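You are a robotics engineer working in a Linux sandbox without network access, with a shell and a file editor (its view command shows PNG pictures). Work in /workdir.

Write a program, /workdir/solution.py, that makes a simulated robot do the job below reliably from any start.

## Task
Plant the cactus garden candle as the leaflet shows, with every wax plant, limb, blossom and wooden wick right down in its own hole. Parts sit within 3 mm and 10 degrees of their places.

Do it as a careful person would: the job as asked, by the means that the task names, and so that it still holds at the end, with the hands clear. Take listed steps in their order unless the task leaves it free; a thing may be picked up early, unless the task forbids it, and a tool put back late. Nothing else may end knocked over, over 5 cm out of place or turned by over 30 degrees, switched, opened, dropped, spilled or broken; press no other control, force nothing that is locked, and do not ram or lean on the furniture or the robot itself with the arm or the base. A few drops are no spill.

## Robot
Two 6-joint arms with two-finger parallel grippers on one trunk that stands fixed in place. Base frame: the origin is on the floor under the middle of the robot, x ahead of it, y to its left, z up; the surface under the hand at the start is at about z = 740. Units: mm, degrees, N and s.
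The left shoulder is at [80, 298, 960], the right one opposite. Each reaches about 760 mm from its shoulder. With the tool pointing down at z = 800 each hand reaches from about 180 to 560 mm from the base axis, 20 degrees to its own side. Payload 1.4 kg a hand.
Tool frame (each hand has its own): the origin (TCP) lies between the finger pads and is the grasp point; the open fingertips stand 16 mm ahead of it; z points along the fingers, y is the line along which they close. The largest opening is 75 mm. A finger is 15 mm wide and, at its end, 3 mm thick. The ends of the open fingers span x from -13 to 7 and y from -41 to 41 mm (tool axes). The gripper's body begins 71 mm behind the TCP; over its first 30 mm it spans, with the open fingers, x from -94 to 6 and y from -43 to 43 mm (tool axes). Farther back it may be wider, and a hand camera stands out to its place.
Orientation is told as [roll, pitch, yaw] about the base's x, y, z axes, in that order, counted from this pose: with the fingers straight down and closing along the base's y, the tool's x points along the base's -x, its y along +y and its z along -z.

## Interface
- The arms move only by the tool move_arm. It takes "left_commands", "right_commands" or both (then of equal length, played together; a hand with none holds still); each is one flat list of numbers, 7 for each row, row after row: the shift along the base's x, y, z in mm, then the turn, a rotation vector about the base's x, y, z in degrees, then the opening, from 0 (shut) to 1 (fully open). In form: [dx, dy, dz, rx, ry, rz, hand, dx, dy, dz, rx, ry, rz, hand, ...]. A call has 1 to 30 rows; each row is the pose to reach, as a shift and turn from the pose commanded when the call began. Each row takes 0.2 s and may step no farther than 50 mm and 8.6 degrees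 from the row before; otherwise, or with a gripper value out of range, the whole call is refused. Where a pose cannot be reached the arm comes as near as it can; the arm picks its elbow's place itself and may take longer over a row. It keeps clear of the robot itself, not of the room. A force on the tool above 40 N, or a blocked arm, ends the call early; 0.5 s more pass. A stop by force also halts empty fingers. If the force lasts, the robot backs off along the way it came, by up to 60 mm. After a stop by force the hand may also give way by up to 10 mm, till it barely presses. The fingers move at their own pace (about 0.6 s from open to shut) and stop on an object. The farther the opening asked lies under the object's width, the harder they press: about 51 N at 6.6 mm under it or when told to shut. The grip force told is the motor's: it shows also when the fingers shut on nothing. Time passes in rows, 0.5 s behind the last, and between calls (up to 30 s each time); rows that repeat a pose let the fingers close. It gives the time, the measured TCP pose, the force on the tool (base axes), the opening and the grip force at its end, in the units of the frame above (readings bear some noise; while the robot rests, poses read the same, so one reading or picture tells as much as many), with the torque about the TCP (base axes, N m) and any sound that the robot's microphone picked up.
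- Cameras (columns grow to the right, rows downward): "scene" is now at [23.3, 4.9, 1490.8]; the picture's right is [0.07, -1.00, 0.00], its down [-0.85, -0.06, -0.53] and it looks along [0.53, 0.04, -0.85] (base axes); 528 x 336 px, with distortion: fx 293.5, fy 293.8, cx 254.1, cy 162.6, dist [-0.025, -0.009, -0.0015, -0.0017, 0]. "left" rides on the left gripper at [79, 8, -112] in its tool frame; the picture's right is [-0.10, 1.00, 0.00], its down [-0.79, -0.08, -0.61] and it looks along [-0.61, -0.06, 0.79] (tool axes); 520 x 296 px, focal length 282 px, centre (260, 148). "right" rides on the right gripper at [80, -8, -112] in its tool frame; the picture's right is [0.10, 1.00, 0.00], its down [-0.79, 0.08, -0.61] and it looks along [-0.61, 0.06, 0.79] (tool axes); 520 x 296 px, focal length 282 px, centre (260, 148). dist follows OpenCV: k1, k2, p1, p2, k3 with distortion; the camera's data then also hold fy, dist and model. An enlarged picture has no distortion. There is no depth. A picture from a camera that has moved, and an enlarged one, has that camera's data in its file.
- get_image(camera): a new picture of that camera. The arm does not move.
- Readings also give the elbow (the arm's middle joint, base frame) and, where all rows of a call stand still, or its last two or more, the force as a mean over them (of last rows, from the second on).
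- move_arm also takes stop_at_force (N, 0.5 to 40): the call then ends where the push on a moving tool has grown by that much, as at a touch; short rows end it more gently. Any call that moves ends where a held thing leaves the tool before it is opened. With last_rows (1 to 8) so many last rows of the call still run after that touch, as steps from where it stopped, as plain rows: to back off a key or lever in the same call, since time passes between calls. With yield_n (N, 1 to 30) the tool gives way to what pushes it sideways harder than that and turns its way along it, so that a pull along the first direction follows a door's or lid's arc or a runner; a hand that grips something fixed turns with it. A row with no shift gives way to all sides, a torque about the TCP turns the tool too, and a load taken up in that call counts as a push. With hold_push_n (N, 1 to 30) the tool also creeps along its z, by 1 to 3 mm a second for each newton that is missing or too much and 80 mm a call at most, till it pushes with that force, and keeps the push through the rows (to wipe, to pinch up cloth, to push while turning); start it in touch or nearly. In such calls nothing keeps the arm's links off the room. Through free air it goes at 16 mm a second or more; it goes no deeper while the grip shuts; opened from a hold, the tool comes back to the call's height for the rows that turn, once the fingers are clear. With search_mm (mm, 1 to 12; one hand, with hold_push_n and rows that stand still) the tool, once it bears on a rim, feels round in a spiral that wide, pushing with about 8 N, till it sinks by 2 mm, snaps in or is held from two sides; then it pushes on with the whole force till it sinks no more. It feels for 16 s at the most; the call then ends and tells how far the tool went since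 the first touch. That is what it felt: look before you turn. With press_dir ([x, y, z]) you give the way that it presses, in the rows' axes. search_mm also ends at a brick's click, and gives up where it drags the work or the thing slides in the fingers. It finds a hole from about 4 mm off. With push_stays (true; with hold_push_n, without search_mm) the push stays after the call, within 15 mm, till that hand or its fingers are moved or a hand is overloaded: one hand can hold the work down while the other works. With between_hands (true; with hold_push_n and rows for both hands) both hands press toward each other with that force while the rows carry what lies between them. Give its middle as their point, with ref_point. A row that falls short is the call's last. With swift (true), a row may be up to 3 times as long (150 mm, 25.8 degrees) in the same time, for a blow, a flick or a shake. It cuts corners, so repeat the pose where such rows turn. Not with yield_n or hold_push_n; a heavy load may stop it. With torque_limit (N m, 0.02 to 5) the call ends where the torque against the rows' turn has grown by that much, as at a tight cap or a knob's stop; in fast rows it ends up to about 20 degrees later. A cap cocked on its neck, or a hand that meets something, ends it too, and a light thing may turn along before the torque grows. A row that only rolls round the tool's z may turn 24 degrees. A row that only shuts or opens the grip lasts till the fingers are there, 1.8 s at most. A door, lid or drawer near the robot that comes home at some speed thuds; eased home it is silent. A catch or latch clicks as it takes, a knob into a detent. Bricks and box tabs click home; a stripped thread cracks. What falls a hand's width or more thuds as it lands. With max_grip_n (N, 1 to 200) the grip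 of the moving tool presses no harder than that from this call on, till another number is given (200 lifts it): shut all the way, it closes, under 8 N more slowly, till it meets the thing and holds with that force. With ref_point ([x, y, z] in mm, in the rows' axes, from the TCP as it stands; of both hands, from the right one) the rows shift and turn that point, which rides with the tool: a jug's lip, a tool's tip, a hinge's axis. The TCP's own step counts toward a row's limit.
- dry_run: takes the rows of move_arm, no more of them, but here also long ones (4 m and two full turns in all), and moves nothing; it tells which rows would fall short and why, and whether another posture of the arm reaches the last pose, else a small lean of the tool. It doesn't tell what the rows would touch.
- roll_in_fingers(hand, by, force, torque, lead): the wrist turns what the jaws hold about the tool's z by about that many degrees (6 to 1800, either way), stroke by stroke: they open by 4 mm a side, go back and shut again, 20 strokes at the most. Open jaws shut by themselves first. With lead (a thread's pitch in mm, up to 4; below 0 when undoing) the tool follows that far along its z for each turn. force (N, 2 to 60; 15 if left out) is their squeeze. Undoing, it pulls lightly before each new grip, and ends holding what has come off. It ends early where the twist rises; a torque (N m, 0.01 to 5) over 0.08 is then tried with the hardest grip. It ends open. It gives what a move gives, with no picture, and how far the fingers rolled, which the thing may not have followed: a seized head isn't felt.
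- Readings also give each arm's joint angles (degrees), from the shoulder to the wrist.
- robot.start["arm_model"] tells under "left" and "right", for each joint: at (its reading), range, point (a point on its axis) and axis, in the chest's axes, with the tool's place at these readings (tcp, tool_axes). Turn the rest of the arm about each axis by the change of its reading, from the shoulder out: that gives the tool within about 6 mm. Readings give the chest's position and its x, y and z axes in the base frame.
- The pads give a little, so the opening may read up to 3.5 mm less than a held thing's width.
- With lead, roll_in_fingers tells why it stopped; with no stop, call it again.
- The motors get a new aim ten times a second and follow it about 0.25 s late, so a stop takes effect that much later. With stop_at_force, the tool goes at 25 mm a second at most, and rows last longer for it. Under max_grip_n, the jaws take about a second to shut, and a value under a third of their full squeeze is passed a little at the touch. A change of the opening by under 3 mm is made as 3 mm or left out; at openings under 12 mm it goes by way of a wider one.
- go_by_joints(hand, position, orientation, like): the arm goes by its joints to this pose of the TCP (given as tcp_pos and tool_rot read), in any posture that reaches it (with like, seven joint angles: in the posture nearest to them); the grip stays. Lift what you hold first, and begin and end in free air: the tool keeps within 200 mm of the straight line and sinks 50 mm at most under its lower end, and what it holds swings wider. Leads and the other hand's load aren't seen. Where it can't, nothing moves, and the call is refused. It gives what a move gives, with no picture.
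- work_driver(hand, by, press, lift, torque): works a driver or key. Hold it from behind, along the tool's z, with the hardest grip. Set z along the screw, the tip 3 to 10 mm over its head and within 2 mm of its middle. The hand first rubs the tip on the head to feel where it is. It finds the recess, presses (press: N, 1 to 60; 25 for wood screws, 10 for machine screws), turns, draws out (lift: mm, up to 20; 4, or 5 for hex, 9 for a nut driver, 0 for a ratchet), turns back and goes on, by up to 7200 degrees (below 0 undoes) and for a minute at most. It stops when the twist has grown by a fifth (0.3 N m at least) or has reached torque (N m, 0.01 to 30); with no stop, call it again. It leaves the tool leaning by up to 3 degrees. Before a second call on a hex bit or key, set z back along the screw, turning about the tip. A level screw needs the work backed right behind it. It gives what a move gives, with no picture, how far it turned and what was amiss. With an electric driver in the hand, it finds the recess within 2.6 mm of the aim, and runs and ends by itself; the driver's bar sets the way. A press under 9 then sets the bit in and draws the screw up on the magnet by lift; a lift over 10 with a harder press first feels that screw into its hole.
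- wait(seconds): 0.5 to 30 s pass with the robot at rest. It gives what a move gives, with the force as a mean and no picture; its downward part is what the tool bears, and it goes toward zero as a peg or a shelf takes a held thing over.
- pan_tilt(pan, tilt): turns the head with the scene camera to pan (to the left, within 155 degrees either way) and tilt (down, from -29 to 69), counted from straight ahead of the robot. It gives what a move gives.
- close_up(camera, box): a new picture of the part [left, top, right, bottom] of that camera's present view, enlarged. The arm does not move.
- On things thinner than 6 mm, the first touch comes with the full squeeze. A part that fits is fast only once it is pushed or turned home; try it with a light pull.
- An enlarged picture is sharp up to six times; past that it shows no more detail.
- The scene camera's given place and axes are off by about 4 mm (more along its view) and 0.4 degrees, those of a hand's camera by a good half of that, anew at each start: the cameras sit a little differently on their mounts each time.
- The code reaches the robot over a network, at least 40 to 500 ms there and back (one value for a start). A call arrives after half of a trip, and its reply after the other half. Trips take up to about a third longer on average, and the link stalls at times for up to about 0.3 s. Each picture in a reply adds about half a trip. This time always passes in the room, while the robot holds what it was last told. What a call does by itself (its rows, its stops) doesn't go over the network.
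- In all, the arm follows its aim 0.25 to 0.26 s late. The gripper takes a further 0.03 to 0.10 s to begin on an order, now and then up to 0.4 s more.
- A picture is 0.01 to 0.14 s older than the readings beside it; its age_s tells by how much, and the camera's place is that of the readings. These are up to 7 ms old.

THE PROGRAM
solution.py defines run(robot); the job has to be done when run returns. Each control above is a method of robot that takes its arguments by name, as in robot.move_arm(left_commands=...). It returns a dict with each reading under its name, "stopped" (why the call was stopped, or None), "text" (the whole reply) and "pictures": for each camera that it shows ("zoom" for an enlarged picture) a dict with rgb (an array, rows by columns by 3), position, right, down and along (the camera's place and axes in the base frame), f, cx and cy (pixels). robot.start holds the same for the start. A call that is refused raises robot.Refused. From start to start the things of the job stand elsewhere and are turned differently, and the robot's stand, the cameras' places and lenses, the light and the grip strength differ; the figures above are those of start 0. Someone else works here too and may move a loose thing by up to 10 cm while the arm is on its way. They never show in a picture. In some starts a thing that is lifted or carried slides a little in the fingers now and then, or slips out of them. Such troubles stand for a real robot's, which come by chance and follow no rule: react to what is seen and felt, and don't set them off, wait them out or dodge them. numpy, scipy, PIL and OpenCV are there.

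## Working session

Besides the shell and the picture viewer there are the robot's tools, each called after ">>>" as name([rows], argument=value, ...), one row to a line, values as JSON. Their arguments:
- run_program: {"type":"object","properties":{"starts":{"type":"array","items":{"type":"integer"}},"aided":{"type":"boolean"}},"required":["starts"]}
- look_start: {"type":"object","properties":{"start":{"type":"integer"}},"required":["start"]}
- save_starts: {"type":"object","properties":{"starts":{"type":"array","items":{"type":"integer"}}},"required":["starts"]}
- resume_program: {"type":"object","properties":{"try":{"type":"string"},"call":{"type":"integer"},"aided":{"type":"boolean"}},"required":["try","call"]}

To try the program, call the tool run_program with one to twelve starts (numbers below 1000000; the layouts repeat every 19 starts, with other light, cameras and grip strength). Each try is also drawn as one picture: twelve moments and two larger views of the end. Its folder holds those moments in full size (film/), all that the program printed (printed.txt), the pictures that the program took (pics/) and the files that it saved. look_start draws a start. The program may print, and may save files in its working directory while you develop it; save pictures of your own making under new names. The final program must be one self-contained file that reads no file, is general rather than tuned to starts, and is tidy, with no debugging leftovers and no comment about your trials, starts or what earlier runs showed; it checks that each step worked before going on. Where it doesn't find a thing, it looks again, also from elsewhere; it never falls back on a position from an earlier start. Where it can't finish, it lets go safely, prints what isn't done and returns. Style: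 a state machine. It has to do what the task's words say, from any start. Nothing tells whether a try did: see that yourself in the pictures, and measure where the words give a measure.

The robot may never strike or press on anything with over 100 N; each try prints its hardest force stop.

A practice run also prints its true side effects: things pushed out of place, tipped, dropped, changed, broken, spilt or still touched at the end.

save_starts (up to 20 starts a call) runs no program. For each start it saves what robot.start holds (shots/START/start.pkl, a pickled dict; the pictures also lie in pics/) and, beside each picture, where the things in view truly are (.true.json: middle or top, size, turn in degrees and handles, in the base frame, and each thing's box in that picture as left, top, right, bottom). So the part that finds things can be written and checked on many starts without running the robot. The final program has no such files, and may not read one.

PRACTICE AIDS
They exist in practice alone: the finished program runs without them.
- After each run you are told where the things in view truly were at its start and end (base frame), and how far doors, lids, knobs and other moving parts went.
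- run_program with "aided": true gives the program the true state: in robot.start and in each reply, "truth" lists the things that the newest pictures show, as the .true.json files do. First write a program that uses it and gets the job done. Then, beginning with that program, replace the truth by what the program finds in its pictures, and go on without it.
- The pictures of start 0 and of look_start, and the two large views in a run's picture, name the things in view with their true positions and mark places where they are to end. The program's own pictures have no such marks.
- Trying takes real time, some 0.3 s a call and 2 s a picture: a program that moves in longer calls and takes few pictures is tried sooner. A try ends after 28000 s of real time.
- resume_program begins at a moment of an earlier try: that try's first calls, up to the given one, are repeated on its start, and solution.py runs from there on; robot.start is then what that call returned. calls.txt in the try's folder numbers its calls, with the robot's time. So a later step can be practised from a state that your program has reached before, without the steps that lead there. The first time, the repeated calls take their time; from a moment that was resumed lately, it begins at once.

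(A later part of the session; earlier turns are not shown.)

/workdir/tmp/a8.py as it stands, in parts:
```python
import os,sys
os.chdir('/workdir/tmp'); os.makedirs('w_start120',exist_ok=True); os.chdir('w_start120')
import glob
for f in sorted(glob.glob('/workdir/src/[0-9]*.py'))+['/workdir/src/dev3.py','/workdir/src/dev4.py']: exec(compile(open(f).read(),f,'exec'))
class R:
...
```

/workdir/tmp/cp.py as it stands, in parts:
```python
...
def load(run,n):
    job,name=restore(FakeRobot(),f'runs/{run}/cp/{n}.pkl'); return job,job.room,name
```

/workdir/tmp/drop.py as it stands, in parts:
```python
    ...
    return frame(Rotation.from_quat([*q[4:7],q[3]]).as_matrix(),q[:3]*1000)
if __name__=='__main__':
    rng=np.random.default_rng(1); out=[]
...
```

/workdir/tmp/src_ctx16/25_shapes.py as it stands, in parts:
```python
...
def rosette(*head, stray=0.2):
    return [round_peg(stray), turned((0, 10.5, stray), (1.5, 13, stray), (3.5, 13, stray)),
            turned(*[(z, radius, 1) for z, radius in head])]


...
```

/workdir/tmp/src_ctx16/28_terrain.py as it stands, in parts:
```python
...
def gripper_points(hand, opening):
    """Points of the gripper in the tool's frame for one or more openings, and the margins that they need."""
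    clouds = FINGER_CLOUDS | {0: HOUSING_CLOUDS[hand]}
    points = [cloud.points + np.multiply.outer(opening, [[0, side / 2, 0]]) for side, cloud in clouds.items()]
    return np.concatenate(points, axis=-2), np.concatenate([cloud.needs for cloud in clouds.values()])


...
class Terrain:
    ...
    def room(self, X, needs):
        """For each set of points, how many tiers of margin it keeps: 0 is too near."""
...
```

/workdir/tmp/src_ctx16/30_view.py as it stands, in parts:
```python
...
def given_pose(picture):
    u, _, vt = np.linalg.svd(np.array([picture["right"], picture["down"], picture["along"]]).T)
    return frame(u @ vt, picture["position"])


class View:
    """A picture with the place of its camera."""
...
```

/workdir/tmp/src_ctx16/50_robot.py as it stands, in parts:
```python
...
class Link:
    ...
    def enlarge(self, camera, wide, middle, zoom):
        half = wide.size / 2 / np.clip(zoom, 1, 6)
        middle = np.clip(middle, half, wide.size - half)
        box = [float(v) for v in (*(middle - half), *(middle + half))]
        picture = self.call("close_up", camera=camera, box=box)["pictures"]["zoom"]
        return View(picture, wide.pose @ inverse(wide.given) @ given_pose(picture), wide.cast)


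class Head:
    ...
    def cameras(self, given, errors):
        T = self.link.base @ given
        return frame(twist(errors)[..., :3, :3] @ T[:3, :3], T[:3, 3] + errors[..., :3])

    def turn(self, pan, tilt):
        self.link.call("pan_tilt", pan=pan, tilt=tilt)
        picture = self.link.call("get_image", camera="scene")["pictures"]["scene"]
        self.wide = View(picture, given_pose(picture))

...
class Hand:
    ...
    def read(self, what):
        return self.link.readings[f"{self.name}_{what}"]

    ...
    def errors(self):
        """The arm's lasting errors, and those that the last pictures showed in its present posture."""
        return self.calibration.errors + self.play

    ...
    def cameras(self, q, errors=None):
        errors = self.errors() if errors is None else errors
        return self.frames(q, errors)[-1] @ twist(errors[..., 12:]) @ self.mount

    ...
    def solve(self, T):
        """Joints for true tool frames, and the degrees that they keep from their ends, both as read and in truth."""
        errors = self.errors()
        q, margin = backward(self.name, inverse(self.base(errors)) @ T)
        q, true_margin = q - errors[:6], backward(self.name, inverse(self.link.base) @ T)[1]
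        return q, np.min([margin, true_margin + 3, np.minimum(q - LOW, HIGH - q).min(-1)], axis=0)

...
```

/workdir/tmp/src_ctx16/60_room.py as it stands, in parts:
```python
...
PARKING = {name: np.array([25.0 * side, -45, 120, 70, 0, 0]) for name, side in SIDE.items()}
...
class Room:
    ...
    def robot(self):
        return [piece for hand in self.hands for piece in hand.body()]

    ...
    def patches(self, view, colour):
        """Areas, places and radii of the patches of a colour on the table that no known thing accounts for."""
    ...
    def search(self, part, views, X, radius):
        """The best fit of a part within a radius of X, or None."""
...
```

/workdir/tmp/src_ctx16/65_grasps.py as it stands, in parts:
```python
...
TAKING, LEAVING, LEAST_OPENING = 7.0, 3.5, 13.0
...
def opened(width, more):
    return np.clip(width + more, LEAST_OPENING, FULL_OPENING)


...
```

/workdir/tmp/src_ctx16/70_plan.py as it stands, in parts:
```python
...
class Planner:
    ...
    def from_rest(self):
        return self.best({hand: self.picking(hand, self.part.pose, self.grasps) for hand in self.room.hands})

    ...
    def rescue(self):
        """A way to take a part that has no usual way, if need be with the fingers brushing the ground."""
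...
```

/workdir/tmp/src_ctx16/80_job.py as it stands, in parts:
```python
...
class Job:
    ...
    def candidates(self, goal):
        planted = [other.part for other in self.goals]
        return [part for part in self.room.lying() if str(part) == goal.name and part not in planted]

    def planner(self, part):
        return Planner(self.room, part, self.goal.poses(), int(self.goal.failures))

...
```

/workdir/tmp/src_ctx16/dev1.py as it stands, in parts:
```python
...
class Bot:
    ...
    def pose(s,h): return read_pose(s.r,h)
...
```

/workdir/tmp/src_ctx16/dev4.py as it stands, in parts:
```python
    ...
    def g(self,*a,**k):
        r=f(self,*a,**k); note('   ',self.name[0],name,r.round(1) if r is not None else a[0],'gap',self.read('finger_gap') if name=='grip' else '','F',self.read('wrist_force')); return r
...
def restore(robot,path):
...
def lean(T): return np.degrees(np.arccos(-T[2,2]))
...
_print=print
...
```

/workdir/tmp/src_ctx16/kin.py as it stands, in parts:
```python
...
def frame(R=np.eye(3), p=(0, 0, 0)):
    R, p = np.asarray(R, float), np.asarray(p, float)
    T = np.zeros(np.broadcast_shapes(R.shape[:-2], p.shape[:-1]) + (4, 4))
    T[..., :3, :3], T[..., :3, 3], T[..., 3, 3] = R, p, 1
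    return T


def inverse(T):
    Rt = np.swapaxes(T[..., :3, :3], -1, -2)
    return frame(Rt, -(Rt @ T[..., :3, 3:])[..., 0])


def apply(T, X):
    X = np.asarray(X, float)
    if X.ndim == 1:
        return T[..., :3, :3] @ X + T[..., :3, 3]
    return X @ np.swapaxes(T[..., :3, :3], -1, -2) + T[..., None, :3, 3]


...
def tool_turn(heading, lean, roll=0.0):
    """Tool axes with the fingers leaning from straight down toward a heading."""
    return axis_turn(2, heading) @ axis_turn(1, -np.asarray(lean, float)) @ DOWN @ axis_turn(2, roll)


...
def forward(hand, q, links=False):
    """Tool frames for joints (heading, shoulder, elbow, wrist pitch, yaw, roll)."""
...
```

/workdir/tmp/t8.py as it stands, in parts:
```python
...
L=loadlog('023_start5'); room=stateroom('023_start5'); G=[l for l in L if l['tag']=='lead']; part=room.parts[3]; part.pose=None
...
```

View /workdir/tmp/o.png

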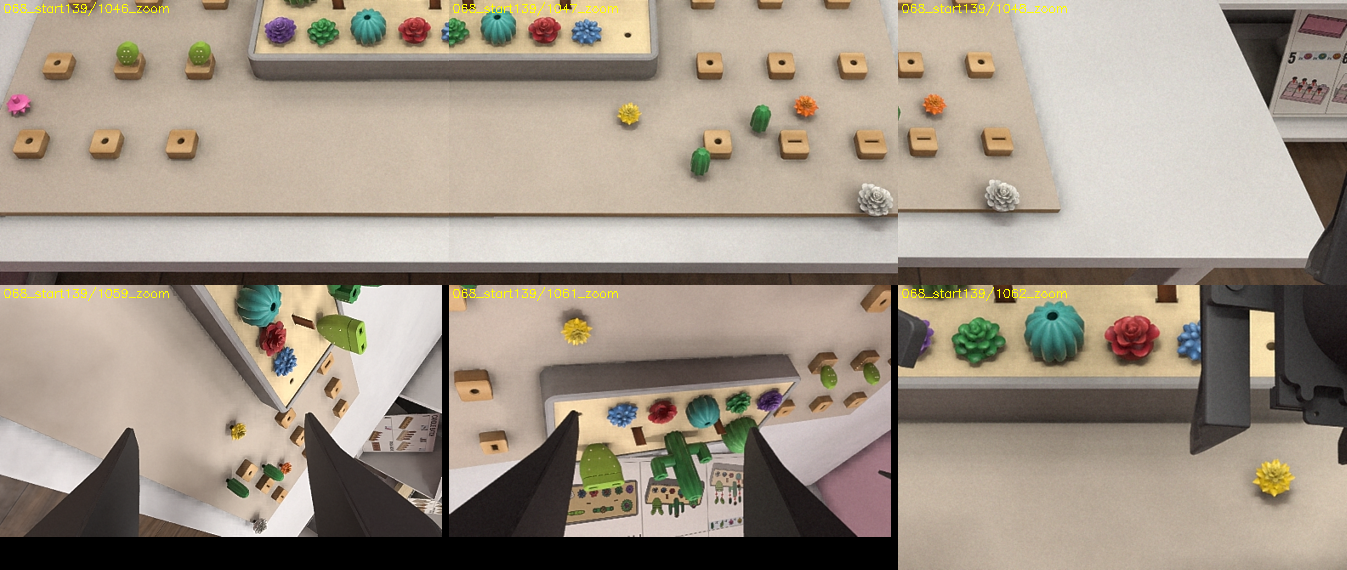

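```bash
cd /workdir; for d in $(ls -d runs/06[0-8]_start* | grep -v resume); do [ -f $d/trace.txt ] || continue; echo -n "${d#runs/}: "; grep "identify white" $d/trace.txt | head -5 | sed -E "s/ +identify white //; s/\('white pale rosette', array\(//; s/\), array\([^)]*\), np.float64\(/ m/; s/\)\)\]//; s/ +/ /g; s/\[ /[/g; s/\. / /g" | tr '\n' '|' | cut -c1-230; echo; done | grep -v '^$' | awk '{print}' | grep -E "\|.*\|" | head -40
```

```text
064_start115: [98 -42 761.] []|[-117 104 761.] [[-119.4, 103 , 757.1] m1.04|
064_start117: [99 -45 761.] []|[-216 62 761.] [[-216.6, 58.5, 757.1] m0.95|
064_start120: [98 -95 761.] []|[-213 -339 761.] [[-214.9, -339.1, 757.1] m0.96|
064_start125: [99 -61 761.] []|[-197 -198 761.] [[-186 , -200 , 757.1] m1.03|
064_start128: [93 88 761.] [[38.7, 155.4, 763.7] m0.75|[35 151 764.] []|[-141 -55 761.] [[-138.1, -56.3, 757 ] m0.94|
066_start129: [98 -22 761.] []|[96 31 761.] []|[-184 -261 761.] [[-184.6, -261.3, 757.1] m1.04|
066_start130: [-79 -3 761.] [[126.7, -37.1, 748 ] m0.58|[127 -37 754.] []|[-92 -349 761.] [[-91.1, -349.6, 757.1] m0.98|
066_start134: [97 -73 761.] []|[-121 104 761.] [[-118.7, 103 , 757.1] m0.95|
067_start1: [99 -41 761.] []|[-121 104 761.] [[-118.6, 103.1, 757.1] m0.95|
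067_start5: [99 -28 761.] []|[-181 -231 761.] [[-179.6, -232.5, 757 ] m0.99|
068_start136: [-81 15 761.] [[150.2, 75.6, 758.1] m0.55|[146 75 754.] []|[-81 15 761.] []|[-215 59 761.] [[-216.5, 58.2, 757 ] m0.79|
068_start137: [100 -244 761.] [[105.1, -243.9, 750.8] m0.92|[105 -244 757.] []|[-74 81 761.] []|[132 -273 761.] [[145.2, -280 , 757.6] m1.01|
068_start138: [98 -56 761.] []|[-179 -231 761.] [[-179.9, -230.8, 757.1] m1.02|
068_start139: [-80 -22 761.] [[104.8, -40.5, 757 ] m0.67|[105 -40 763.] []|[-80 -22 761.] [[-32 , 151.9, 757 ] m0.82|[-32 152 763.] []|[-81 -22 761.] [[-31.2, 150.4, 758.2] m0.71|
068_start141: [-76 6 761.] [[129.9, 67.7, 747.3] m0.62|[139 75 753.] []|[-76 -52 761.] [[84.1, -1.3, 758.6] m0.49|[83 4 761.] []|[-76 -47 761.] [[-30.7, 153.6, 757 ] m0.82|
068_start142: [93 -63 761.] []|[-114 -188 761.] [[-112 , -188.3, 757.1] m0.97|
```

```bash
cd /workdir; export OMP_NUM_THREADS=1; cat > tmp/w1.py <<'EOF'
import os,sys,glob,json,re
os.chdir('/workdir/tmp'); os.makedirs('w_start120',exist_ok=True); os.chdir('w_start120')
for f in sorted(glob.glob('/workdir/src/[0-9]*.py'))+['/workdir/src/dev3.py','/workdir/src/dev4.py']: exec(compile(open(f).read(),f,'exec'))
class R:
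    class Refused(Exception): pass
    start={}
def picsof(run):
    calls=[l.split() for l in open(f'/workdir/runs/{run}/calls.txt')]
    pc=[int(c[0]) for c in calls if c[-1] in('get_image','close_up')]
    pics=sorted((int(os.path.basename(f).split('_')[0]),f) for f in glob.glob(f'/workdir/runs/{run}/pics/*.png'))[3:]
    return dict(zip(pc,[f for k,f in pics])) if len(pc)==len(pics) else None
def loadpic(f):
    d=json.load(open(f[:-4]+'.json')); d['rgb']=cv2.imread(f)[...,::-1].copy(); return d
def survey_tiles(run):
    tr=open(f'/workdir/runs/{run}/trace.txt').read()
    a=re.search(r'take_stock @(\d+)',tr); b=re.search(r'choose @(\d+)',tr)
    if not a or not b or int(a[1])>130: return None
    P=picsof(run)
    if not P: return None
    job,_=restore(R(),f'/workdir/runs/{run}/cp/{b[1]}.pkl'); r=job.room
    for h in r.hands: h.aim=PARKING[h.name]; r.link.tools[h.name]=forward(h.name,h.aim)
    fs=[P[c] for c in sorted(P) if c>int(a[1])][3:11]; V=[]
    for f in fs:
        d=loadpic(f); v=View(d,r.head.cameras(given_pose(d),r.head.calibration.errors),r.head.wide.cast); v.robot=r.robot(); V.append(v)
    m=re.search(r'pick @\d+ \S+ \S+ white pale rosette.*? at \[(.*?)\]',tr)
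    good=[x for x in re.findall(r"identify white.*?array\(\[(.*?)\]\).*?float64\((.*?)\)",tr) if float(x[1])>0.93]
    X=np.array([float(t) for t in good[0][0].split(',')]) if good else None
    for p in r.parts:
        if p.colour in('white','brown'): p.pose=None
    return r,V,X
if __name__=='__main__':
    for d in sorted(glob.glob('/workdir/runs/06[0-9]_start*')):
        run=os.path.basename(d)
        if not os.path.exists(d+'/trace.txt'): continue
        try: S=survey_tiles(run)
        except Exception as e: _print(run,'ERR',repr(e)[:60]); continue
        if not S: continue
        r,V,X=S; L=sorted([p for v in V for p in r.patches(v,'white')],key=lambda l:-l[0])
        _print(run,' '.join('%s%d/%d'%('*' if X is not None and np.linalg.norm(l[1][:2]-X[:2])<25 else '',l[0],l[2]) for l in L[:9]), '' if X is not None else [l[1][:2].round() for l in L[:3]])
EOF
python tmp/w1.py
```

```text
064_start110 *635/18 *525/18 
064_start112 *1072/22 *954/18 
064_start115 827/22 *816/18 368/18 154/18 150/18 55/18 
064_start117 3179/75 1629/37 *1070/19 1015/31 *917/18 307/20 288/19 
064_start120 1085/31 1066/30 *957/18 *885/18 
064_start124 1020/18 908/18 428/25 332/22 282/18 257/18 120/18 89/18 81/18 [array([-213., -252.]), array([-211., -254.]), array([ 59., 148.])]
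064_start125 3329/86 3304/89 *1460/28 604/19 467/18 *350/18 75/18 
064_start128 3253/73 2124/56 *1067/19 *1067/20 539/29 307/19 164/18 
066_start119 850/18 [array([-178., -231.])]
066_start129 4546/104 4401/108 *1008/19 *974/18 
066_start130 2454/99 1148/43 *1022/18 *994/18 *505/18 *308/18 
066_start131 *1276/22 *1237/22 596/38 181/18 
066_start132 *1159/21 *227/18 *199/18 72/18 
066_start133 1077/21 978/19 356/24 [array([-208.,    1.]), array([-207.,    2.]), array([-36., 148.])]
066_start134 2341/68 1670/44 *1016/20 
066_start135 1231/21 285/18 147/18 [array([-228., -138.]), array([-222.,  379.]), array([-275.,  305.])]
067_start1 3811/97 3059/75 *1090/21 377/18 249/18 
067_start10 *1244/21 *1161/20 413/18 
067_start2 *1224/21 554/33 222/18 199/18 152/18 121/18 74/18 
067_start4 752/18 717/18 564/18 [array([  99., -243.]), array([ 100., -244.]), array([  97., -135.])]
067_start5 4995/102 4207/88 *1127/20 *1040/20 170/18 
067_start8 *988/19 *985/18 *933/18 *911/18 193/18 101/18 
068_start127 *1171/20 *934/18 689/18 
068_start136 2756/109 2570/67 1491/36 946/18 618/18 248/18 [array([-81.,  15.]), array([ 98., -58.]), array([100., -34.])]
068_start137 670/18 649/18 495/18 274/18 
068_start138 1829/40 *1004/18 806/18 563/18 168/18 119/18 106/18 
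068_start139 2439/108 2249/102 989/18 851/18 [array([-80., -22.]), array([-80.,   2.]), array([-213., -343.])]
068_start140 *749/18 125/18 114/18 111/18 *94/18 75/18 73/18 
068_start141 974/72 *964/18 *691/18 *672/18 483/35 110/18 102/18 83/18 77/18 
068_start142 2421/68 *1105/20 441/18 218/18 152/18 55/18 
```

```bash
cd /workdir; export OMP_NUM_THREADS=1; for d in runs/0[3-6]*_start*; do s=${d##*start}; s=${s%%[!0-9]*}; [ $((s%19)) = 3 ] && [ -f $d/trace.txt ] && { echo "== $d"; grep -A12 "^pick.*small barrel" $d/trace.txt | grep -E "^pick.*small barrel|closed|TROUBLE|creep" | head -7 | cut -c1-120 | sed -E 's/ gap +F.*//' | tr '\n' '|' | sed -E 's/ +/ /g'; echo; }; done; python tmp/f.py 068_start136 - 33; cat src/10_kin.py src/26_gripper.py; grep -n "barrel" src/25_shapes.py
```

```text
== runs/031_start22
pick @656 t913 cpu103 teal small barrel left cost 16.5 lean 64 w 37 at [184. 338. 747.] tilt 34| l creep [-0. -0.3 -0.6]| l creep [-0.4 0. -1.6]| l creep [-0.4 0.2 -1.5]| l creep [-1. 0.9 -1.4]| closed left 34.6 16.8| l creep [ 0.6 -1. 2.8]|
== runs/034_start3

== runs/036_start3

== runs/037_start3

== runs/038_start60
pick @595 t761 cpu86 teal small barrel left cost 30.7 lean 64 w 37 at [185. 338. 747.] tilt 33| l creep [-0.2 0.4 -0.2]| l creep [ 0. 1.2 -3.6]| l creep [-1.1 0.3 -3.2]| l creep [-1.3 -0.8 -3.1]| closed left 27.4 17.1|pick @670 t881 cpu93 teal small barrel left cost 0.4 lean 38 w 37 at [-150. 200. 763.] tilt 0|
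== runs/039_start79
pick @607 t704 cpu103 teal small barrel left cost 31.3 lean 67 w 37 at [185. 338. 747.] tilt 32| l creep [-0.5 -0.2 -0.1]| l creep [-0.7 -1.2 -1.7]| l creep [ 0.2 -0.1 -1.6]| l creep [-0.7 -0.2 -1.1]| closed left 35.1 16.1|
== runs/046_start98
pick @588 t709 cpu93 teal small barrel left cost 30.8 lean 64 w 37 at [185. 338. 747.] tilt 31| l creep [-0.3 -0.7 -0.5]| l creep [-1.4 1.2 -3.8]| l creep [-1. 0.8 -2.6]| l creep [-0.4 0.9 -2.5]| closed left 27.3 15.8|pick @676 t837 cpu101 teal small barrel right cost 0.4 lean 38 w 37 at [ -55. -200. 763.] tilt 0|
== runs/064_start117
pick @630 t750 cpu116 teal small barrel left cost 31.2 lean 64 w 37 at [185. 338. 747.] tilt 32| l creep [ 0.3 0.2 -0.5]| l creep [-1.1 0.4 -2.7]| l creep [-1.1 0.2 -3.2]| l creep [-0.6 1. -2.9]| closed left 27.4 16.1| closed left 27.4 15.9|
== runs/068_start136
pick @593 t741 cpu100 teal small barrel left cost 31.4 lean 64 w 37 at [185. 338. 747.] tilt 33| l creep [0.3 0.5 0.1]| l creep [-1.4 0.8 -3.4]| l creep [-1.4 0.2 -2.7]| l creep [-0.2 -0.6 -2.5]| closed left 0.0 13.3| TROUBLE the fingers have not closed on it|
# ---------------------------------------------------------------- geometry
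UP = np.array([0.0, 0, 1])
CROSS = np.vstack([np.eye(3), -np.eye(3)])


def rotation(v):
    return cv2.Rodrigues(np.asarray(v, float))[0]


def rotvec(R):
    return Rotation.from_matrix(R).as_rotvec()


def axis_turn(axis, degrees):
    """Rotation matrices about axis 0, 1 or 2, one for each of the angles."""
    a = np.radians(np.asarray(degrees, float))
    R = np.zeros(a.shape + (3, 3))
    i, j = (axis + 1) % 3, (axis + 2) % 3
    R[..., axis, axis] = 1
    R[..., i, i] = R[..., j, j] = np.cos(a)
    R[..., j, i] = np.sin(a)
    R[..., i, j] = -np.sin(a)
    return R


def frame(R=np.eye(3), p=(0, 0, 0)):
    R, p = np.asarray(R, float), np.asarray(p, float)
    T = np.zeros(np.broadcast_shapes(R.shape[:-2], p.shape[:-1]) + (4, 4))
    T[..., :3, :3], T[..., :3, 3], T[..., 3, 3] = R, p, 1
    return T


def inverse(T):
    Rt = np.swapaxes(T[..., :3, :3], -1, -2)
    return frame(Rt, -(Rt @ T[..., :3, 3:])[..., 0])


def apply(T, X):
    X = np.asarray(X, float)
    if X.ndim == 1:
        return T[..., :3, :3] @ X + T[..., :3, 3]
    return X @ np.swapaxes(T[..., :3, :3], -1, -2) + T[..., None, :3, 3]


def shifted(T, d):
    T = T.copy()
    T[..., :3, 3] += d
    return T


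def twist(x):
    """Frames of small shifts x[..., :3] in mm and turns x[..., 3:] in degrees."""
    if x.ndim == 1:
        return frame(rotation(np.radians(x[3:])), x[:3])
    return frame(Rotation.from_rotvec(x[:, 3:], degrees=True).as_matrix(), x[:, :3])


def unit(v):
    return v / np.linalg.norm(v, axis=-1, keepdims=True)


def apart(A, B):
    """Distance in mm and angle in degrees between two frames."""
    return (np.linalg.norm(A[:3, 3] - B[:3, 3]),
            np.degrees(np.linalg.norm(rotvec(A[:3, :3].T @ B[:3, :3]))))


def tool_turn(heading, lean, roll=0.0):
    """Tool axes with the fingers leaning from straight down toward a heading."""
    return axis_turn(2, heading) @ axis_turn(1, -np.asarray(lean, float)) @ DOWN @ axis_turn(2, roll)


# -------------------------------------------------------------- kinematics
DOWN = np.diag([-1.0, 1.0, -1.0])
SIDE = {"left": 1, "right": -1}
UPPER_ARM, FOREARM, FOREARM_BEND, WRIST_LINK = 264.0, 252.24, 13.76, 74.0
WRIST_TO_TCP = np.array([44.03, 0.0, 166.3])
FLANGE = np.array([[0.0, 0, 1], [0, 1, 0], [-1, 0, 0]])
LOW = np.array([-120.0, -88, 19, -88, -88, -118])
HIGH = np.array([120.0, 118, 175, 88, 88, 118])


def links(hand, q):
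    """Frames of the upper arm, forearm, wrist and tool for joints (heading, shoulder, elbow, pitch, yaw, roll)."""
    q = np.asarray(q, float)
    Rz = axis_turn(2, q[..., 0])
    fore = q[..., 1] + q[..., 2] - 90
    Ru, Rf, Rw = (Rz @ axis_turn(1, angle) for angle in (q[..., 1], fore - FOREARM_BEND, fore + q[..., 3]))
    shoulder = np.array([60.0, 300.0 * SIDE[hand], 960.0]) + 20 * Rz[..., 0]
    elbow = shoulder + UPPER_ARM * Ru[..., 2]
    wrist = elbow + FOREARM * Rf[..., 0]
    R = Rw @ axis_turn(2, q[..., 4]) @ axis_turn(0, q[..., 5]) @ FLANGE
    tcp = wrist + WRIST_LINK * Rw[..., 0] + R @ WRIST_TO_TCP
    return frame(Ru, shoulder), frame(Rf, elbow), frame(Rw, wrist), frame(R, tcp)


def forward(hand, q):
    return links(hand, q)[-1]


def backward(hand, T):
    """Joints for tool frames, and the degrees that they keep from their ends and from full stretch."""
    R = T[..., :3, :3]
    c = T[..., :3, 3] - R @ WRIST_TO_TCP - np.array([60.0, 300.0 * SIDE[hand], 960.0])
    heading = np.degrees(np.arctan2(c[..., 1], c[..., 0]))
    M = axis_turn(2, -heading) @ R @ FLANGE.T
    yaw = np.degrees(np.arcsin(np.clip(M[..., 1, 0], -1, 1)))
    pitch = np.arctan2(-M[..., 2, 0], M[..., 0, 0])
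    roll = np.degrees(np.arctan2(-M[..., 1, 2], M[..., 1, 1]))
    r = np.hypot(c[..., 0], c[..., 1]) - 20 - WRIST_LINK * np.cos(pitch)
    z = c[..., 2] + WRIST_LINK * np.sin(pitch)
    cos = (r * r + z * z - UPPER_ARM ** 2 - FOREARM ** 2) / (2 * UPPER_ARM * FOREARM)
    bend = np.arccos(np.clip(cos, -1, 1))
    shoulder = np.degrees(np.arctan2(r, z) - np.arctan2(FOREARM * np.sin(bend), UPPER_ARM + FOREARM * np.cos(bend)))
    elbow = np.degrees(bend) + FOREARM_BEND
    q = np.stack([heading, shoulder, elbow, np.degrees(pitch) - shoulder - elbow + 90, yaw, roll], -1)
    return q, np.minimum(np.minimum(q - LOW, HIGH - q).min(-1), 110 * (1 - cos))


def read_pose(reply, hand):
    R = Rotation.from_euler("xyz", reply[hand + "_tool_rot"], degrees=True).as_matrix()
    return frame(R @ DOWN, reply[hand + "_tcp_pos"])


# ------------------------------------------------------ the robot's outline
# A body is a list of solids with their frames.
def loft(*sections):
    """A solid through rectangles, each given as z, its two x and its two y."""
    return Solid([(x, y, z, 0.15) for z, xs, ys in sections for x in xs for y in ys])


def finger(side):
    """The pieces of one finger in the tool's frame, with the gripper shut."""
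    rows = [(16, (-4, 5.5), (0, 2)), (14, (-6.5, 6.7), (0, 2.4)), (-10, (-28, 6.7), (0.6, 6.8)),
            (-35, (-52, 6.7), (2.5, 15)), (-58, (-92, 6.7), (4, 26)), (-71, (-92, 6.7), (4, 26))]
    rows = [(z, xs, side * np.array(ys)) for z, xs, ys in rows]
    return [loft(*rows[:3]), loft(*rows[2:4]), loft(*rows[3:])]


def housing(side):
    """The gripper's case, its motor, and the camera on its stalk."""
    camera = frame(axis_turn(1, -37.6) @ axis_turn(2, 6 * side), [79.5, 8 * side, -112])
    stalk = (8 * side - 6, 8 * side + 6)
    return [block((-94, 6), (-43, 43), (-101, -71)), loft((-100, (-80, -8), (-36, 36)), (-205, (-80, -8), (-36, 36))),
            Solid(apply(camera, block((-12, 12), (-12, 12), (-23, 1)).corners)), block((-10, 85), stalk, (-130, -105))]


FINGERS = {side: finger(side) for side in (1, -1)}
HOUSING = {hand: housing(side) for hand, side in SIDE.items()}
LINKS = [block((-45, 45), (-42, 42), (-50, 305)),
         loft((-38, (-45, 275), (-35, 35)), (35, (-55, 275), (-35, 35)), (80, (-30, 70), (-40, 40))),
         block((-30, 108), (-34, 34), (-34, 86))]
SHOULDER = block((-58, 58), (-58, 58), (-80, 45))


def gripper(hand, tool, opening):
    return ([(solid, tool @ frame(p=[0, side * opening / 2, 0])) for side in FINGERS for solid in FINGERS[side]]
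            + [(solid, tool) for solid in HOUSING[hand]])
52:    "large barrel": [round_peg(), turned(*[(z, radius, 0.5) for z, radius in (
54:    "small barrel": [round_peg(), turned(*[(z, radius, 0.5) for z, radius in (
76:SOLES = dict.fromkeys(PETALLED, 11.5) | {"blossom": 8, "large barrel": 14, "small barrel": 10}
78:BALLS = {"large barrel": (15.5, 23.5), "small barrel": (11.5, 17.7)}
```

View /workdir/tmp/o.png

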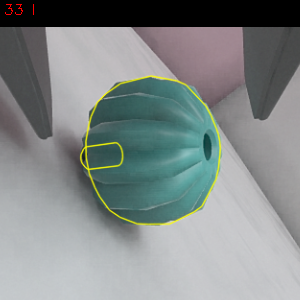

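```bash
cd /workdir; export OMP_NUM_THREADS=1; sed -n 45,112p src/25_shapes.py; cat > tmp/b1.py <<'EOF'
exec(open('/workdir/tmp/w1.py').read().split("if __name__")[0])
job,name=restore(R(),'/workdir/runs/%s/cp/%s.pkl'%tuple(sys.argv[1:3])); job.room.wary=False
job.goal=next(g for g in job.goals if 'small barrel' in g.name); part=job.candidates(job.goal)[0]; pl=job.planner(part); h=job.room.hands[0]
_print(part.pose[:3,3],part.pose[:3,2],'errors',h.errors().round(1))
def desc(g,w,c):
    T=part.pose@g; q,m=h.solve(T); mid=apply(inverse(g),[0,0,11.5])
    return 'cost %.1f w %.0f lean %.0f y-from-axis %.0f ytilt %.0f centre in tool %s q %s margin %.1f low %.1f'%(c,w,lean(T),np.degrees(np.arccos(abs(g[2,1]))),np.degrees(np.arcsin(T[2,1])),mid.round(1),q.round(0),m,apply(T,gripper_points('left',opened(w,TAKING))[0])[:,2].min())
w=pl.from_rest(); _print('from_rest',w.cost, w.hand and desc(w.grasp,w.width,0))
_best=pl.best
def best(sources):
    for hand,held in sources.items():
        _print(hand.name,len(held))
        for k in list(range(min(6,len(held))))+list(range(20,len(held),40)): _print('  ',desc(held.tools[k],held.widths[k],held.costs[k]))
    return _best(sources)
pl.best=best
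w=pl.rescue(); _print('rescue',w.cost,w.hand and desc(w.grasp,w.width,0),w.target)
EOF
python tmp/b1.py 068_start136 593; python tmp/b1.py 068_start136 636
```

```text
def rosette(*head, stray=0.2):
    return [round_peg(stray), turned((0, 10.5, stray), (1.5, 13, stray), (3.5, 13, stray)),
            turned(*[(z, radius, 1) for z, radius in head])]


LEAVES = (4.5, 13.7), (7.5, 15.6), (12, 13.3), (17.5, 4.5)
SOLIDS = {
    "large barrel": [round_peg(), turned(*[(z, radius, 0.5) for z, radius in (
        (0, 17), (4, 21.7), (10, 24.4), (17, 24.7), (23, 23.6), (28, 21.3), (33, 16.3), (38, 5.5))])],
    "small barrel": [round_peg(), turned(*[(z, radius, 0.5) for z, radius in (
        (0, 12.8), (3, 16.4), (8, 18.3), (14, 18.6), (21, 16.2), (25, 11.5), (28, 5.5))])],
    "trunk": [flat_peg(12, 5), turned((0, 12.7, 0.4), (76, 12.7, 0.4), (82, 10.8, 0.4), (87, 6.5, 0.4)),
              *branch(-32, 41), *branch(32, 53)],
    "large pad": [flat_peg(12, 5), Solid(np.vstack(
        [ring(z, rx, 0.6, ry) for z, rx, ry in ((0, 10, 5), (8, 16.5, 6.3), (18, 21.5, 7), (33, 24, 7))]
        + [ring(z, 6.8, 0.3, x=x) for z in (43, 52.6) for x in (-16, 16)]))],
    "small pad": [flat_peg(8, 4), Solid(np.vstack(
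        [ring(z, rx, 0.3, ry, x) for z, rx, ry, x in ((0, 6, 3.6, 0), (7, 9.4, 4.6, 2), (16, 12.2, 5.2, 5.1),
                                                     (26, 10.6, 4.8, 7.8), (32.4, 4.4, 2.8, 9.8))]))],
    "wick": [block((-6, 6), (-1, 1), (-11, 23), 0.4)],
    "arm": [round_peg(), turned((0, 8.4, 0.3), (21, 8.5, 0.3), (27, 7.1, 0.3), (31, 3.8, 0.3))],
    "blossom": [round_peg(), turned((0, 7), (1.3, 9.3), (2.5, 9.3)),
                turned((3, 11, 0.8), (6, 10.5, 0.8), (11, 5.7, 0.8), (13, 2, 0.8))],
    "leafy rosette": rosette(*LEAVES),
    "pale rosette": rosette(*LEAVES, stray=3),
    "plump rosette": rosette((3, 14), (6, 15.4), (12, 11.4), (18, 4)),
    "rose": rosette((5, 13), (10, 15.4), (15, 11.9), (18, 5)),
}
SOLE = turned((0, 10.5), (1.5, 13))
PETALLED = [kind for kind in SOLIDS if "rose" in kind or kind == "blossom"]
# The radii of the smooth undersides of parts that are rough above.
SOLES = dict.fromkeys(PETALLED, 11.5) | {"blossom": 8, "large barrel": 14, "small barrel": 10}
# The heights and radii of balls that come close to the ribbed parts.
BALLS = {"large barrel": (15.5, 23.5), "small barrel": (11.5, 17.7)}
MIDDLES = {kind: np.array([0, 0, max(solid.corners[:, 2].max() for solid in solids) / 2 - 3])
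           for kind, solids in SOLIDS.items()}
PEG_MIDDLE = np.array([0, 0, -5.0])
# In how many turns about its axis a part looks the same; a round one counts 36.
SYMMETRY = {kind: 36 for kind in SOLIDS} | {"trunk": 1, "small pad": 1, "large pad": 2, "wick": 2}
SPINS = {count: frame(axis_turn(2, np.arange(count) * 360 / count)) for count in (1, 2, 36)}
SIZES = {kind: np.linalg.norm(np.ptp(np.vstack([solid.corners for solid in solids]), axis=0))
         for kind, solids in SOLIDS.items()}
PEGS = {kind: ROUND for kind in SOLIDS} | {"trunk": WIDE_SLOT, "large pad": WIDE_SLOT,
                                           "small pad": SHORT_SLOT, "wick": THIN_SLOT}
# The poses in which a part can sit in the trough or in a stand.
SEATS = {kind: np.array([frame(axis_turn(2, yaw + turn), at) for at, size, yaw in HOLES if size == PEGS[kind]
                         for turn in ((0, 180) if SYMMETRY[kind] == 1 else (0,))]) for kind in SOLIDS}


def attitudes(spins):
    """Turns of a part in steps of about 30 degrees, with so many degrees of spin about its axis."""
    return [axis_turn(2, heading) @ axis_turn(1, tilt) @ axis_turn(2, spin)
            for tilt, headings in ((0, 1), (30, 8), (50, 12), (90, 16), (135, 10), (180, 1))
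            for heading in np.arange(headings) * 360 / headings for spin in range(0, spins, 30)]


ATTITUDES = {1: attitudes(360), 2: attitudes(180), 36: attitudes(1)}


def unlike(kind, A, B):
    """Degrees between two turns of a part, as far as they can be told apart."""
    traces = np.einsum("ij,nji->n", A.T @ B, SPINS[SYMMETRY[kind]][:, :3, :3])
    cos = A[:, 2] @ B[:, 2] if SYMMETRY[kind] > 2 else (traces.max() - 1) / 2
    return np.degrees(np.arccos(np.clip(cos, -1, 1)))


def same_place(kind, A, B, distance, degrees):
    return np.linalg.norm(A[:3, 3] - B[:3, 3]) < distance and unlike(kind, A[:3, :3], B[:3, :3]) < degrees
[185.17 337.83 746.86] [ 0.06 -0.54  0.84] errors [ 0.1  0.6  0.3 -1.2 -0.7  2.1 -2.8  1.1  1.4  0.2 -0.8  0.   0.1 -0.  -0.  -0.   0.4  0.1]
from_rest inf None
left 15
   cost 18.6 w 37 lean 67 y-from-axis 72 ytilt 47 centre in tool [ 3.9 -0.5 14.3] q [ -2.  88.  36. -10.   0.  51.] margin 8.3 low 737.6
   cost 19.6 w 37 lean 66 y-from-axis 71 ytilt 42 centre in tool [ 4.5 -0.6 14.5] q [  4.  89.  31.  -3. -24.  57.] margin 5.0 low 739.4
   cost 19.8 w 37 lean 67 y-from-axis 70 ytilt 43 centre in tool [ 3.9 -0.5 13.8] q [  4.  89.  34.  -6. -24.  57.] margin 6.7 low 738.3
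   cost 20.6 w 37 lean 65 y-from-axis 77 ytilt 40 centre in tool [ 2.   0.1 13.6] q [ 0. 88. 33. -5. -9. 47.] margin 6.7 low 737.6
   cost 20.8 w 37 lean 68 y-from-axis 71 ytilt 42 centre in tool [ 4.3 -0.6 14.2] q [  4.  89.  34.  -7. -25.  55.] margin 7.2 low 739.0
   cost 21.0 w 37 lean 64 y-from-axis 75 ytilt 42 centre in tool [ 4.5 -0.7 13.5] q [-1. 89. 30. -2. -4. 48.] margin 4.5 low 739.0
rescue 31.35498776968667 cost 0.0 w 37 lean 64 y-from-axis 32 ytilt -56 centre in tool [ 2.   2.5 15.5] q [ -0.  86.  38.  -6.  18. -78.] margin 10.1 low 737.4 None
[190.34 350.44 747.34] [0.55 0.13 0.82] errors [ 0.1  0.6  0.3 -1.2 -0.7  2.1 -2.8  1.1  1.4  0.2 -0.8  0.   0.1 -0.  -0.  -0.   0.4  0.1]
from_rest inf None
rescue inf None None
```

```bash
cd /workdir; export OMP_NUM_THREADS=1; cat > tmp/b2.py <<'EOF'
exec(open('/workdir/tmp/w1.py').read().split("if __name__")[0])
job,name=restore(R(),'/workdir/runs/%s/cp/%s.pkl'%tuple(sys.argv[1:3])); job.room.wary=False
job.goal=next(g for g in job.goals if 'small barrel' in g.name); part=job.candidates(job.goal)[0]; pl=job.planner(part); h=job.room.hands[0]
C=part.pose@[0,0,11.5,1]; rng=np.random.default_rng(0)
# what is the least depth (centre in tool z) that can be had, for given margin and penetration
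for more in (7,4):
  n=400000
  Rr=tool_turn(*rng.uniform((-40,45,-130),(40,85,130),(n,3)).T); x=rng.uniform(-3,4,n); d=rng.uniform(6,24,n); y=rng.uniform(-more/2+1,more/2-1,n)
  T=frame(Rr,C[:3]-Rr[...,0]*x[:,None]-Rr[...,2]*d[:,None]-Rr[...,1]*y[:,None]); q,m=h.solve(T); ok=m>0.5
  T,q,m,d,x,y=T[ok],q[ok],m[ok],d[ok],x[ok],y[ok]
  pts=gripper_points('left',37.2+more)[0]; z=T[:,2,:3]@pts.T+T[:,2,3:]; tip=pts[:,2]>-10
  low=z[:,tip].min(1)-740; lowb=z[:,~tip].min(1)-740
  ang=np.degrees(np.arccos(np.abs(T[:,:3,1]@part.pose[:3,2])))
  for mm in (8,5,3,1):
    for pen in (0,-2.5):
        ok=(m>mm)&(low>pen)&(lowb>pen+3)&(ang>55)
        if ok.any():
            k=np.flatnonzero(ok)[d[ok].argmin()]; _print('more',more,'margin',mm,'pen',pen,'depth %.1f x %.1f y %.1f lean %.0f ytilt %.0f ang %.0f'%(d[k],x[k],y[k],lean(T[k]),np.degrees(np.arcsin(T[k,2,1])),ang[k]),q[k].round(0),'lowb %.1f'%lowb[k])
        else: _print('more',more,'margin',mm,'pen',pen,'none')
EOF
python tmp/b2.py 068_start136 593; python tmp/b2.py 068_start136 636
```

```text
more 7 margin 8 pen 0 depth 16.3 x 3.5 y -1.9 lean 66 ytilt 37 ang 81 [  1.  86.  37.  -8. -10.  44.] lowb 4.5
more 7 margin 8 pen -2.5 depth 11.4 x 3.3 y -2.2 lean 69 ytilt 46 ang 72 [ -1.  88.  37. -13.  -5.  50.] lowb 4.9
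more 7 margin 5 pen 0 depth 14.6 x 3.9 y -1.1 lean 66 ytilt 38 ang 79 [  1.  87.  35.  -7. -11.  46.] lowb 6.2
more 7 margin 5 pen -2.5 depth 11.1 x 2.2 y -1.1 lean 67 ytilt 39 ang 80 [-1. 89. 33. -8. -5. 43.] lowb 1.6
more 7 margin 3 pen 0 depth 13.7 x 3.5 y -1.5 lean 65 ytilt 36 ang 82 [ 0. 89. 31. -3. -8. 42.] lowb 6.2
more 7 margin 3 pen -2.5 depth 11.1 x 2.2 y -1.1 lean 67 ytilt 39 ang 80 [-1. 89. 33. -8. -5. 43.] lowb 1.6
more 7 margin 1 pen 0 depth 13.7 x 3.5 y -1.5 lean 65 ytilt 36 ang 82 [ 0. 89. 31. -3. -8. 42.] lowb 6.2
more 7 margin 1 pen -2.5 depth 10.6 x 3.8 y -0.1 lean 64 ytilt 39 ang 76 [  2.  93.  22.   3. -17.  51.] lowb 7.4
more 4 margin 8 pen 0 depth 15.0 x 3.8 y -0.8 lean 68 ytilt 43 ang 74 [  1.  86.  41. -13. -12.  50.] lowb 5.0
more 4 margin 8 pen -2.5 depth 12.2 x 2.9 y -0.5 lean 69 ytilt 45 ang 73 [  0.  87.  40. -15.  -9.  51.] lowb 2.9
more 4 margin 5 pen 0 depth 14.1 x 1.7 y -1.0 lean 65 ytilt 35 ang 83 [  1.  89.  31.  -4. -10.  42.] lowb 3.6
more 4 margin 5 pen -2.5 depth 11.0 x 2.8 y 0.9 lean 66 ytilt 39 ang 78 [  1.  89.  33.  -6. -13.  47.] lowb 2.6
more 4 margin 3 pen 0 depth 14.1 x 1.7 y -1.0 lean 65 ytilt 35 ang 83 [  1.  89.  31.  -4. -10.  42.] lowb 3.6
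more 4 margin 3 pen -2.5 depth 9.4 x 3.3 y 1.0 lean 66 ytilt 37 ang 80 [  1.  91.  27.  -3. -12.  45.] lowb 2.4
more 4 margin 1 pen 0 depth 12.4 x 3.5 y -0.7 lean 64 ytilt 34 ang 82 [  1.  93.  22.   4. -12.  43.] lowb 7.0
more 4 margin 1 pen -2.5 depth 8.8 x 3.5 y 0.8 lean 66 ytilt 38 ang 82 [-2. 93. 25. -3.  0. 40.] lowb 0.8
more 7 margin 8 pen 0 none
more 7 margin 8 pen -2.5 none
more 7 margin 5 pen 0 none
more 7 margin 5 pen -2.5 none
more 7 margin 3 pen 0 none
more 7 margin 3 pen -2.5 none
more 7 margin 1 pen 0 none
more 7 margin 1 pen -2.5 none
more 4 margin 8 pen 0 none
more 4 margin 8 pen -2.5 none
more 4 margin 5 pen 0 none
more 4 margin 5 pen -2.5 none
more 4 margin 3 pen 0 none
more 4 margin 3 pen -2.5 none
more 4 margin 1 pen 0 none
more 4 margin 1 pen -2.5 none
```

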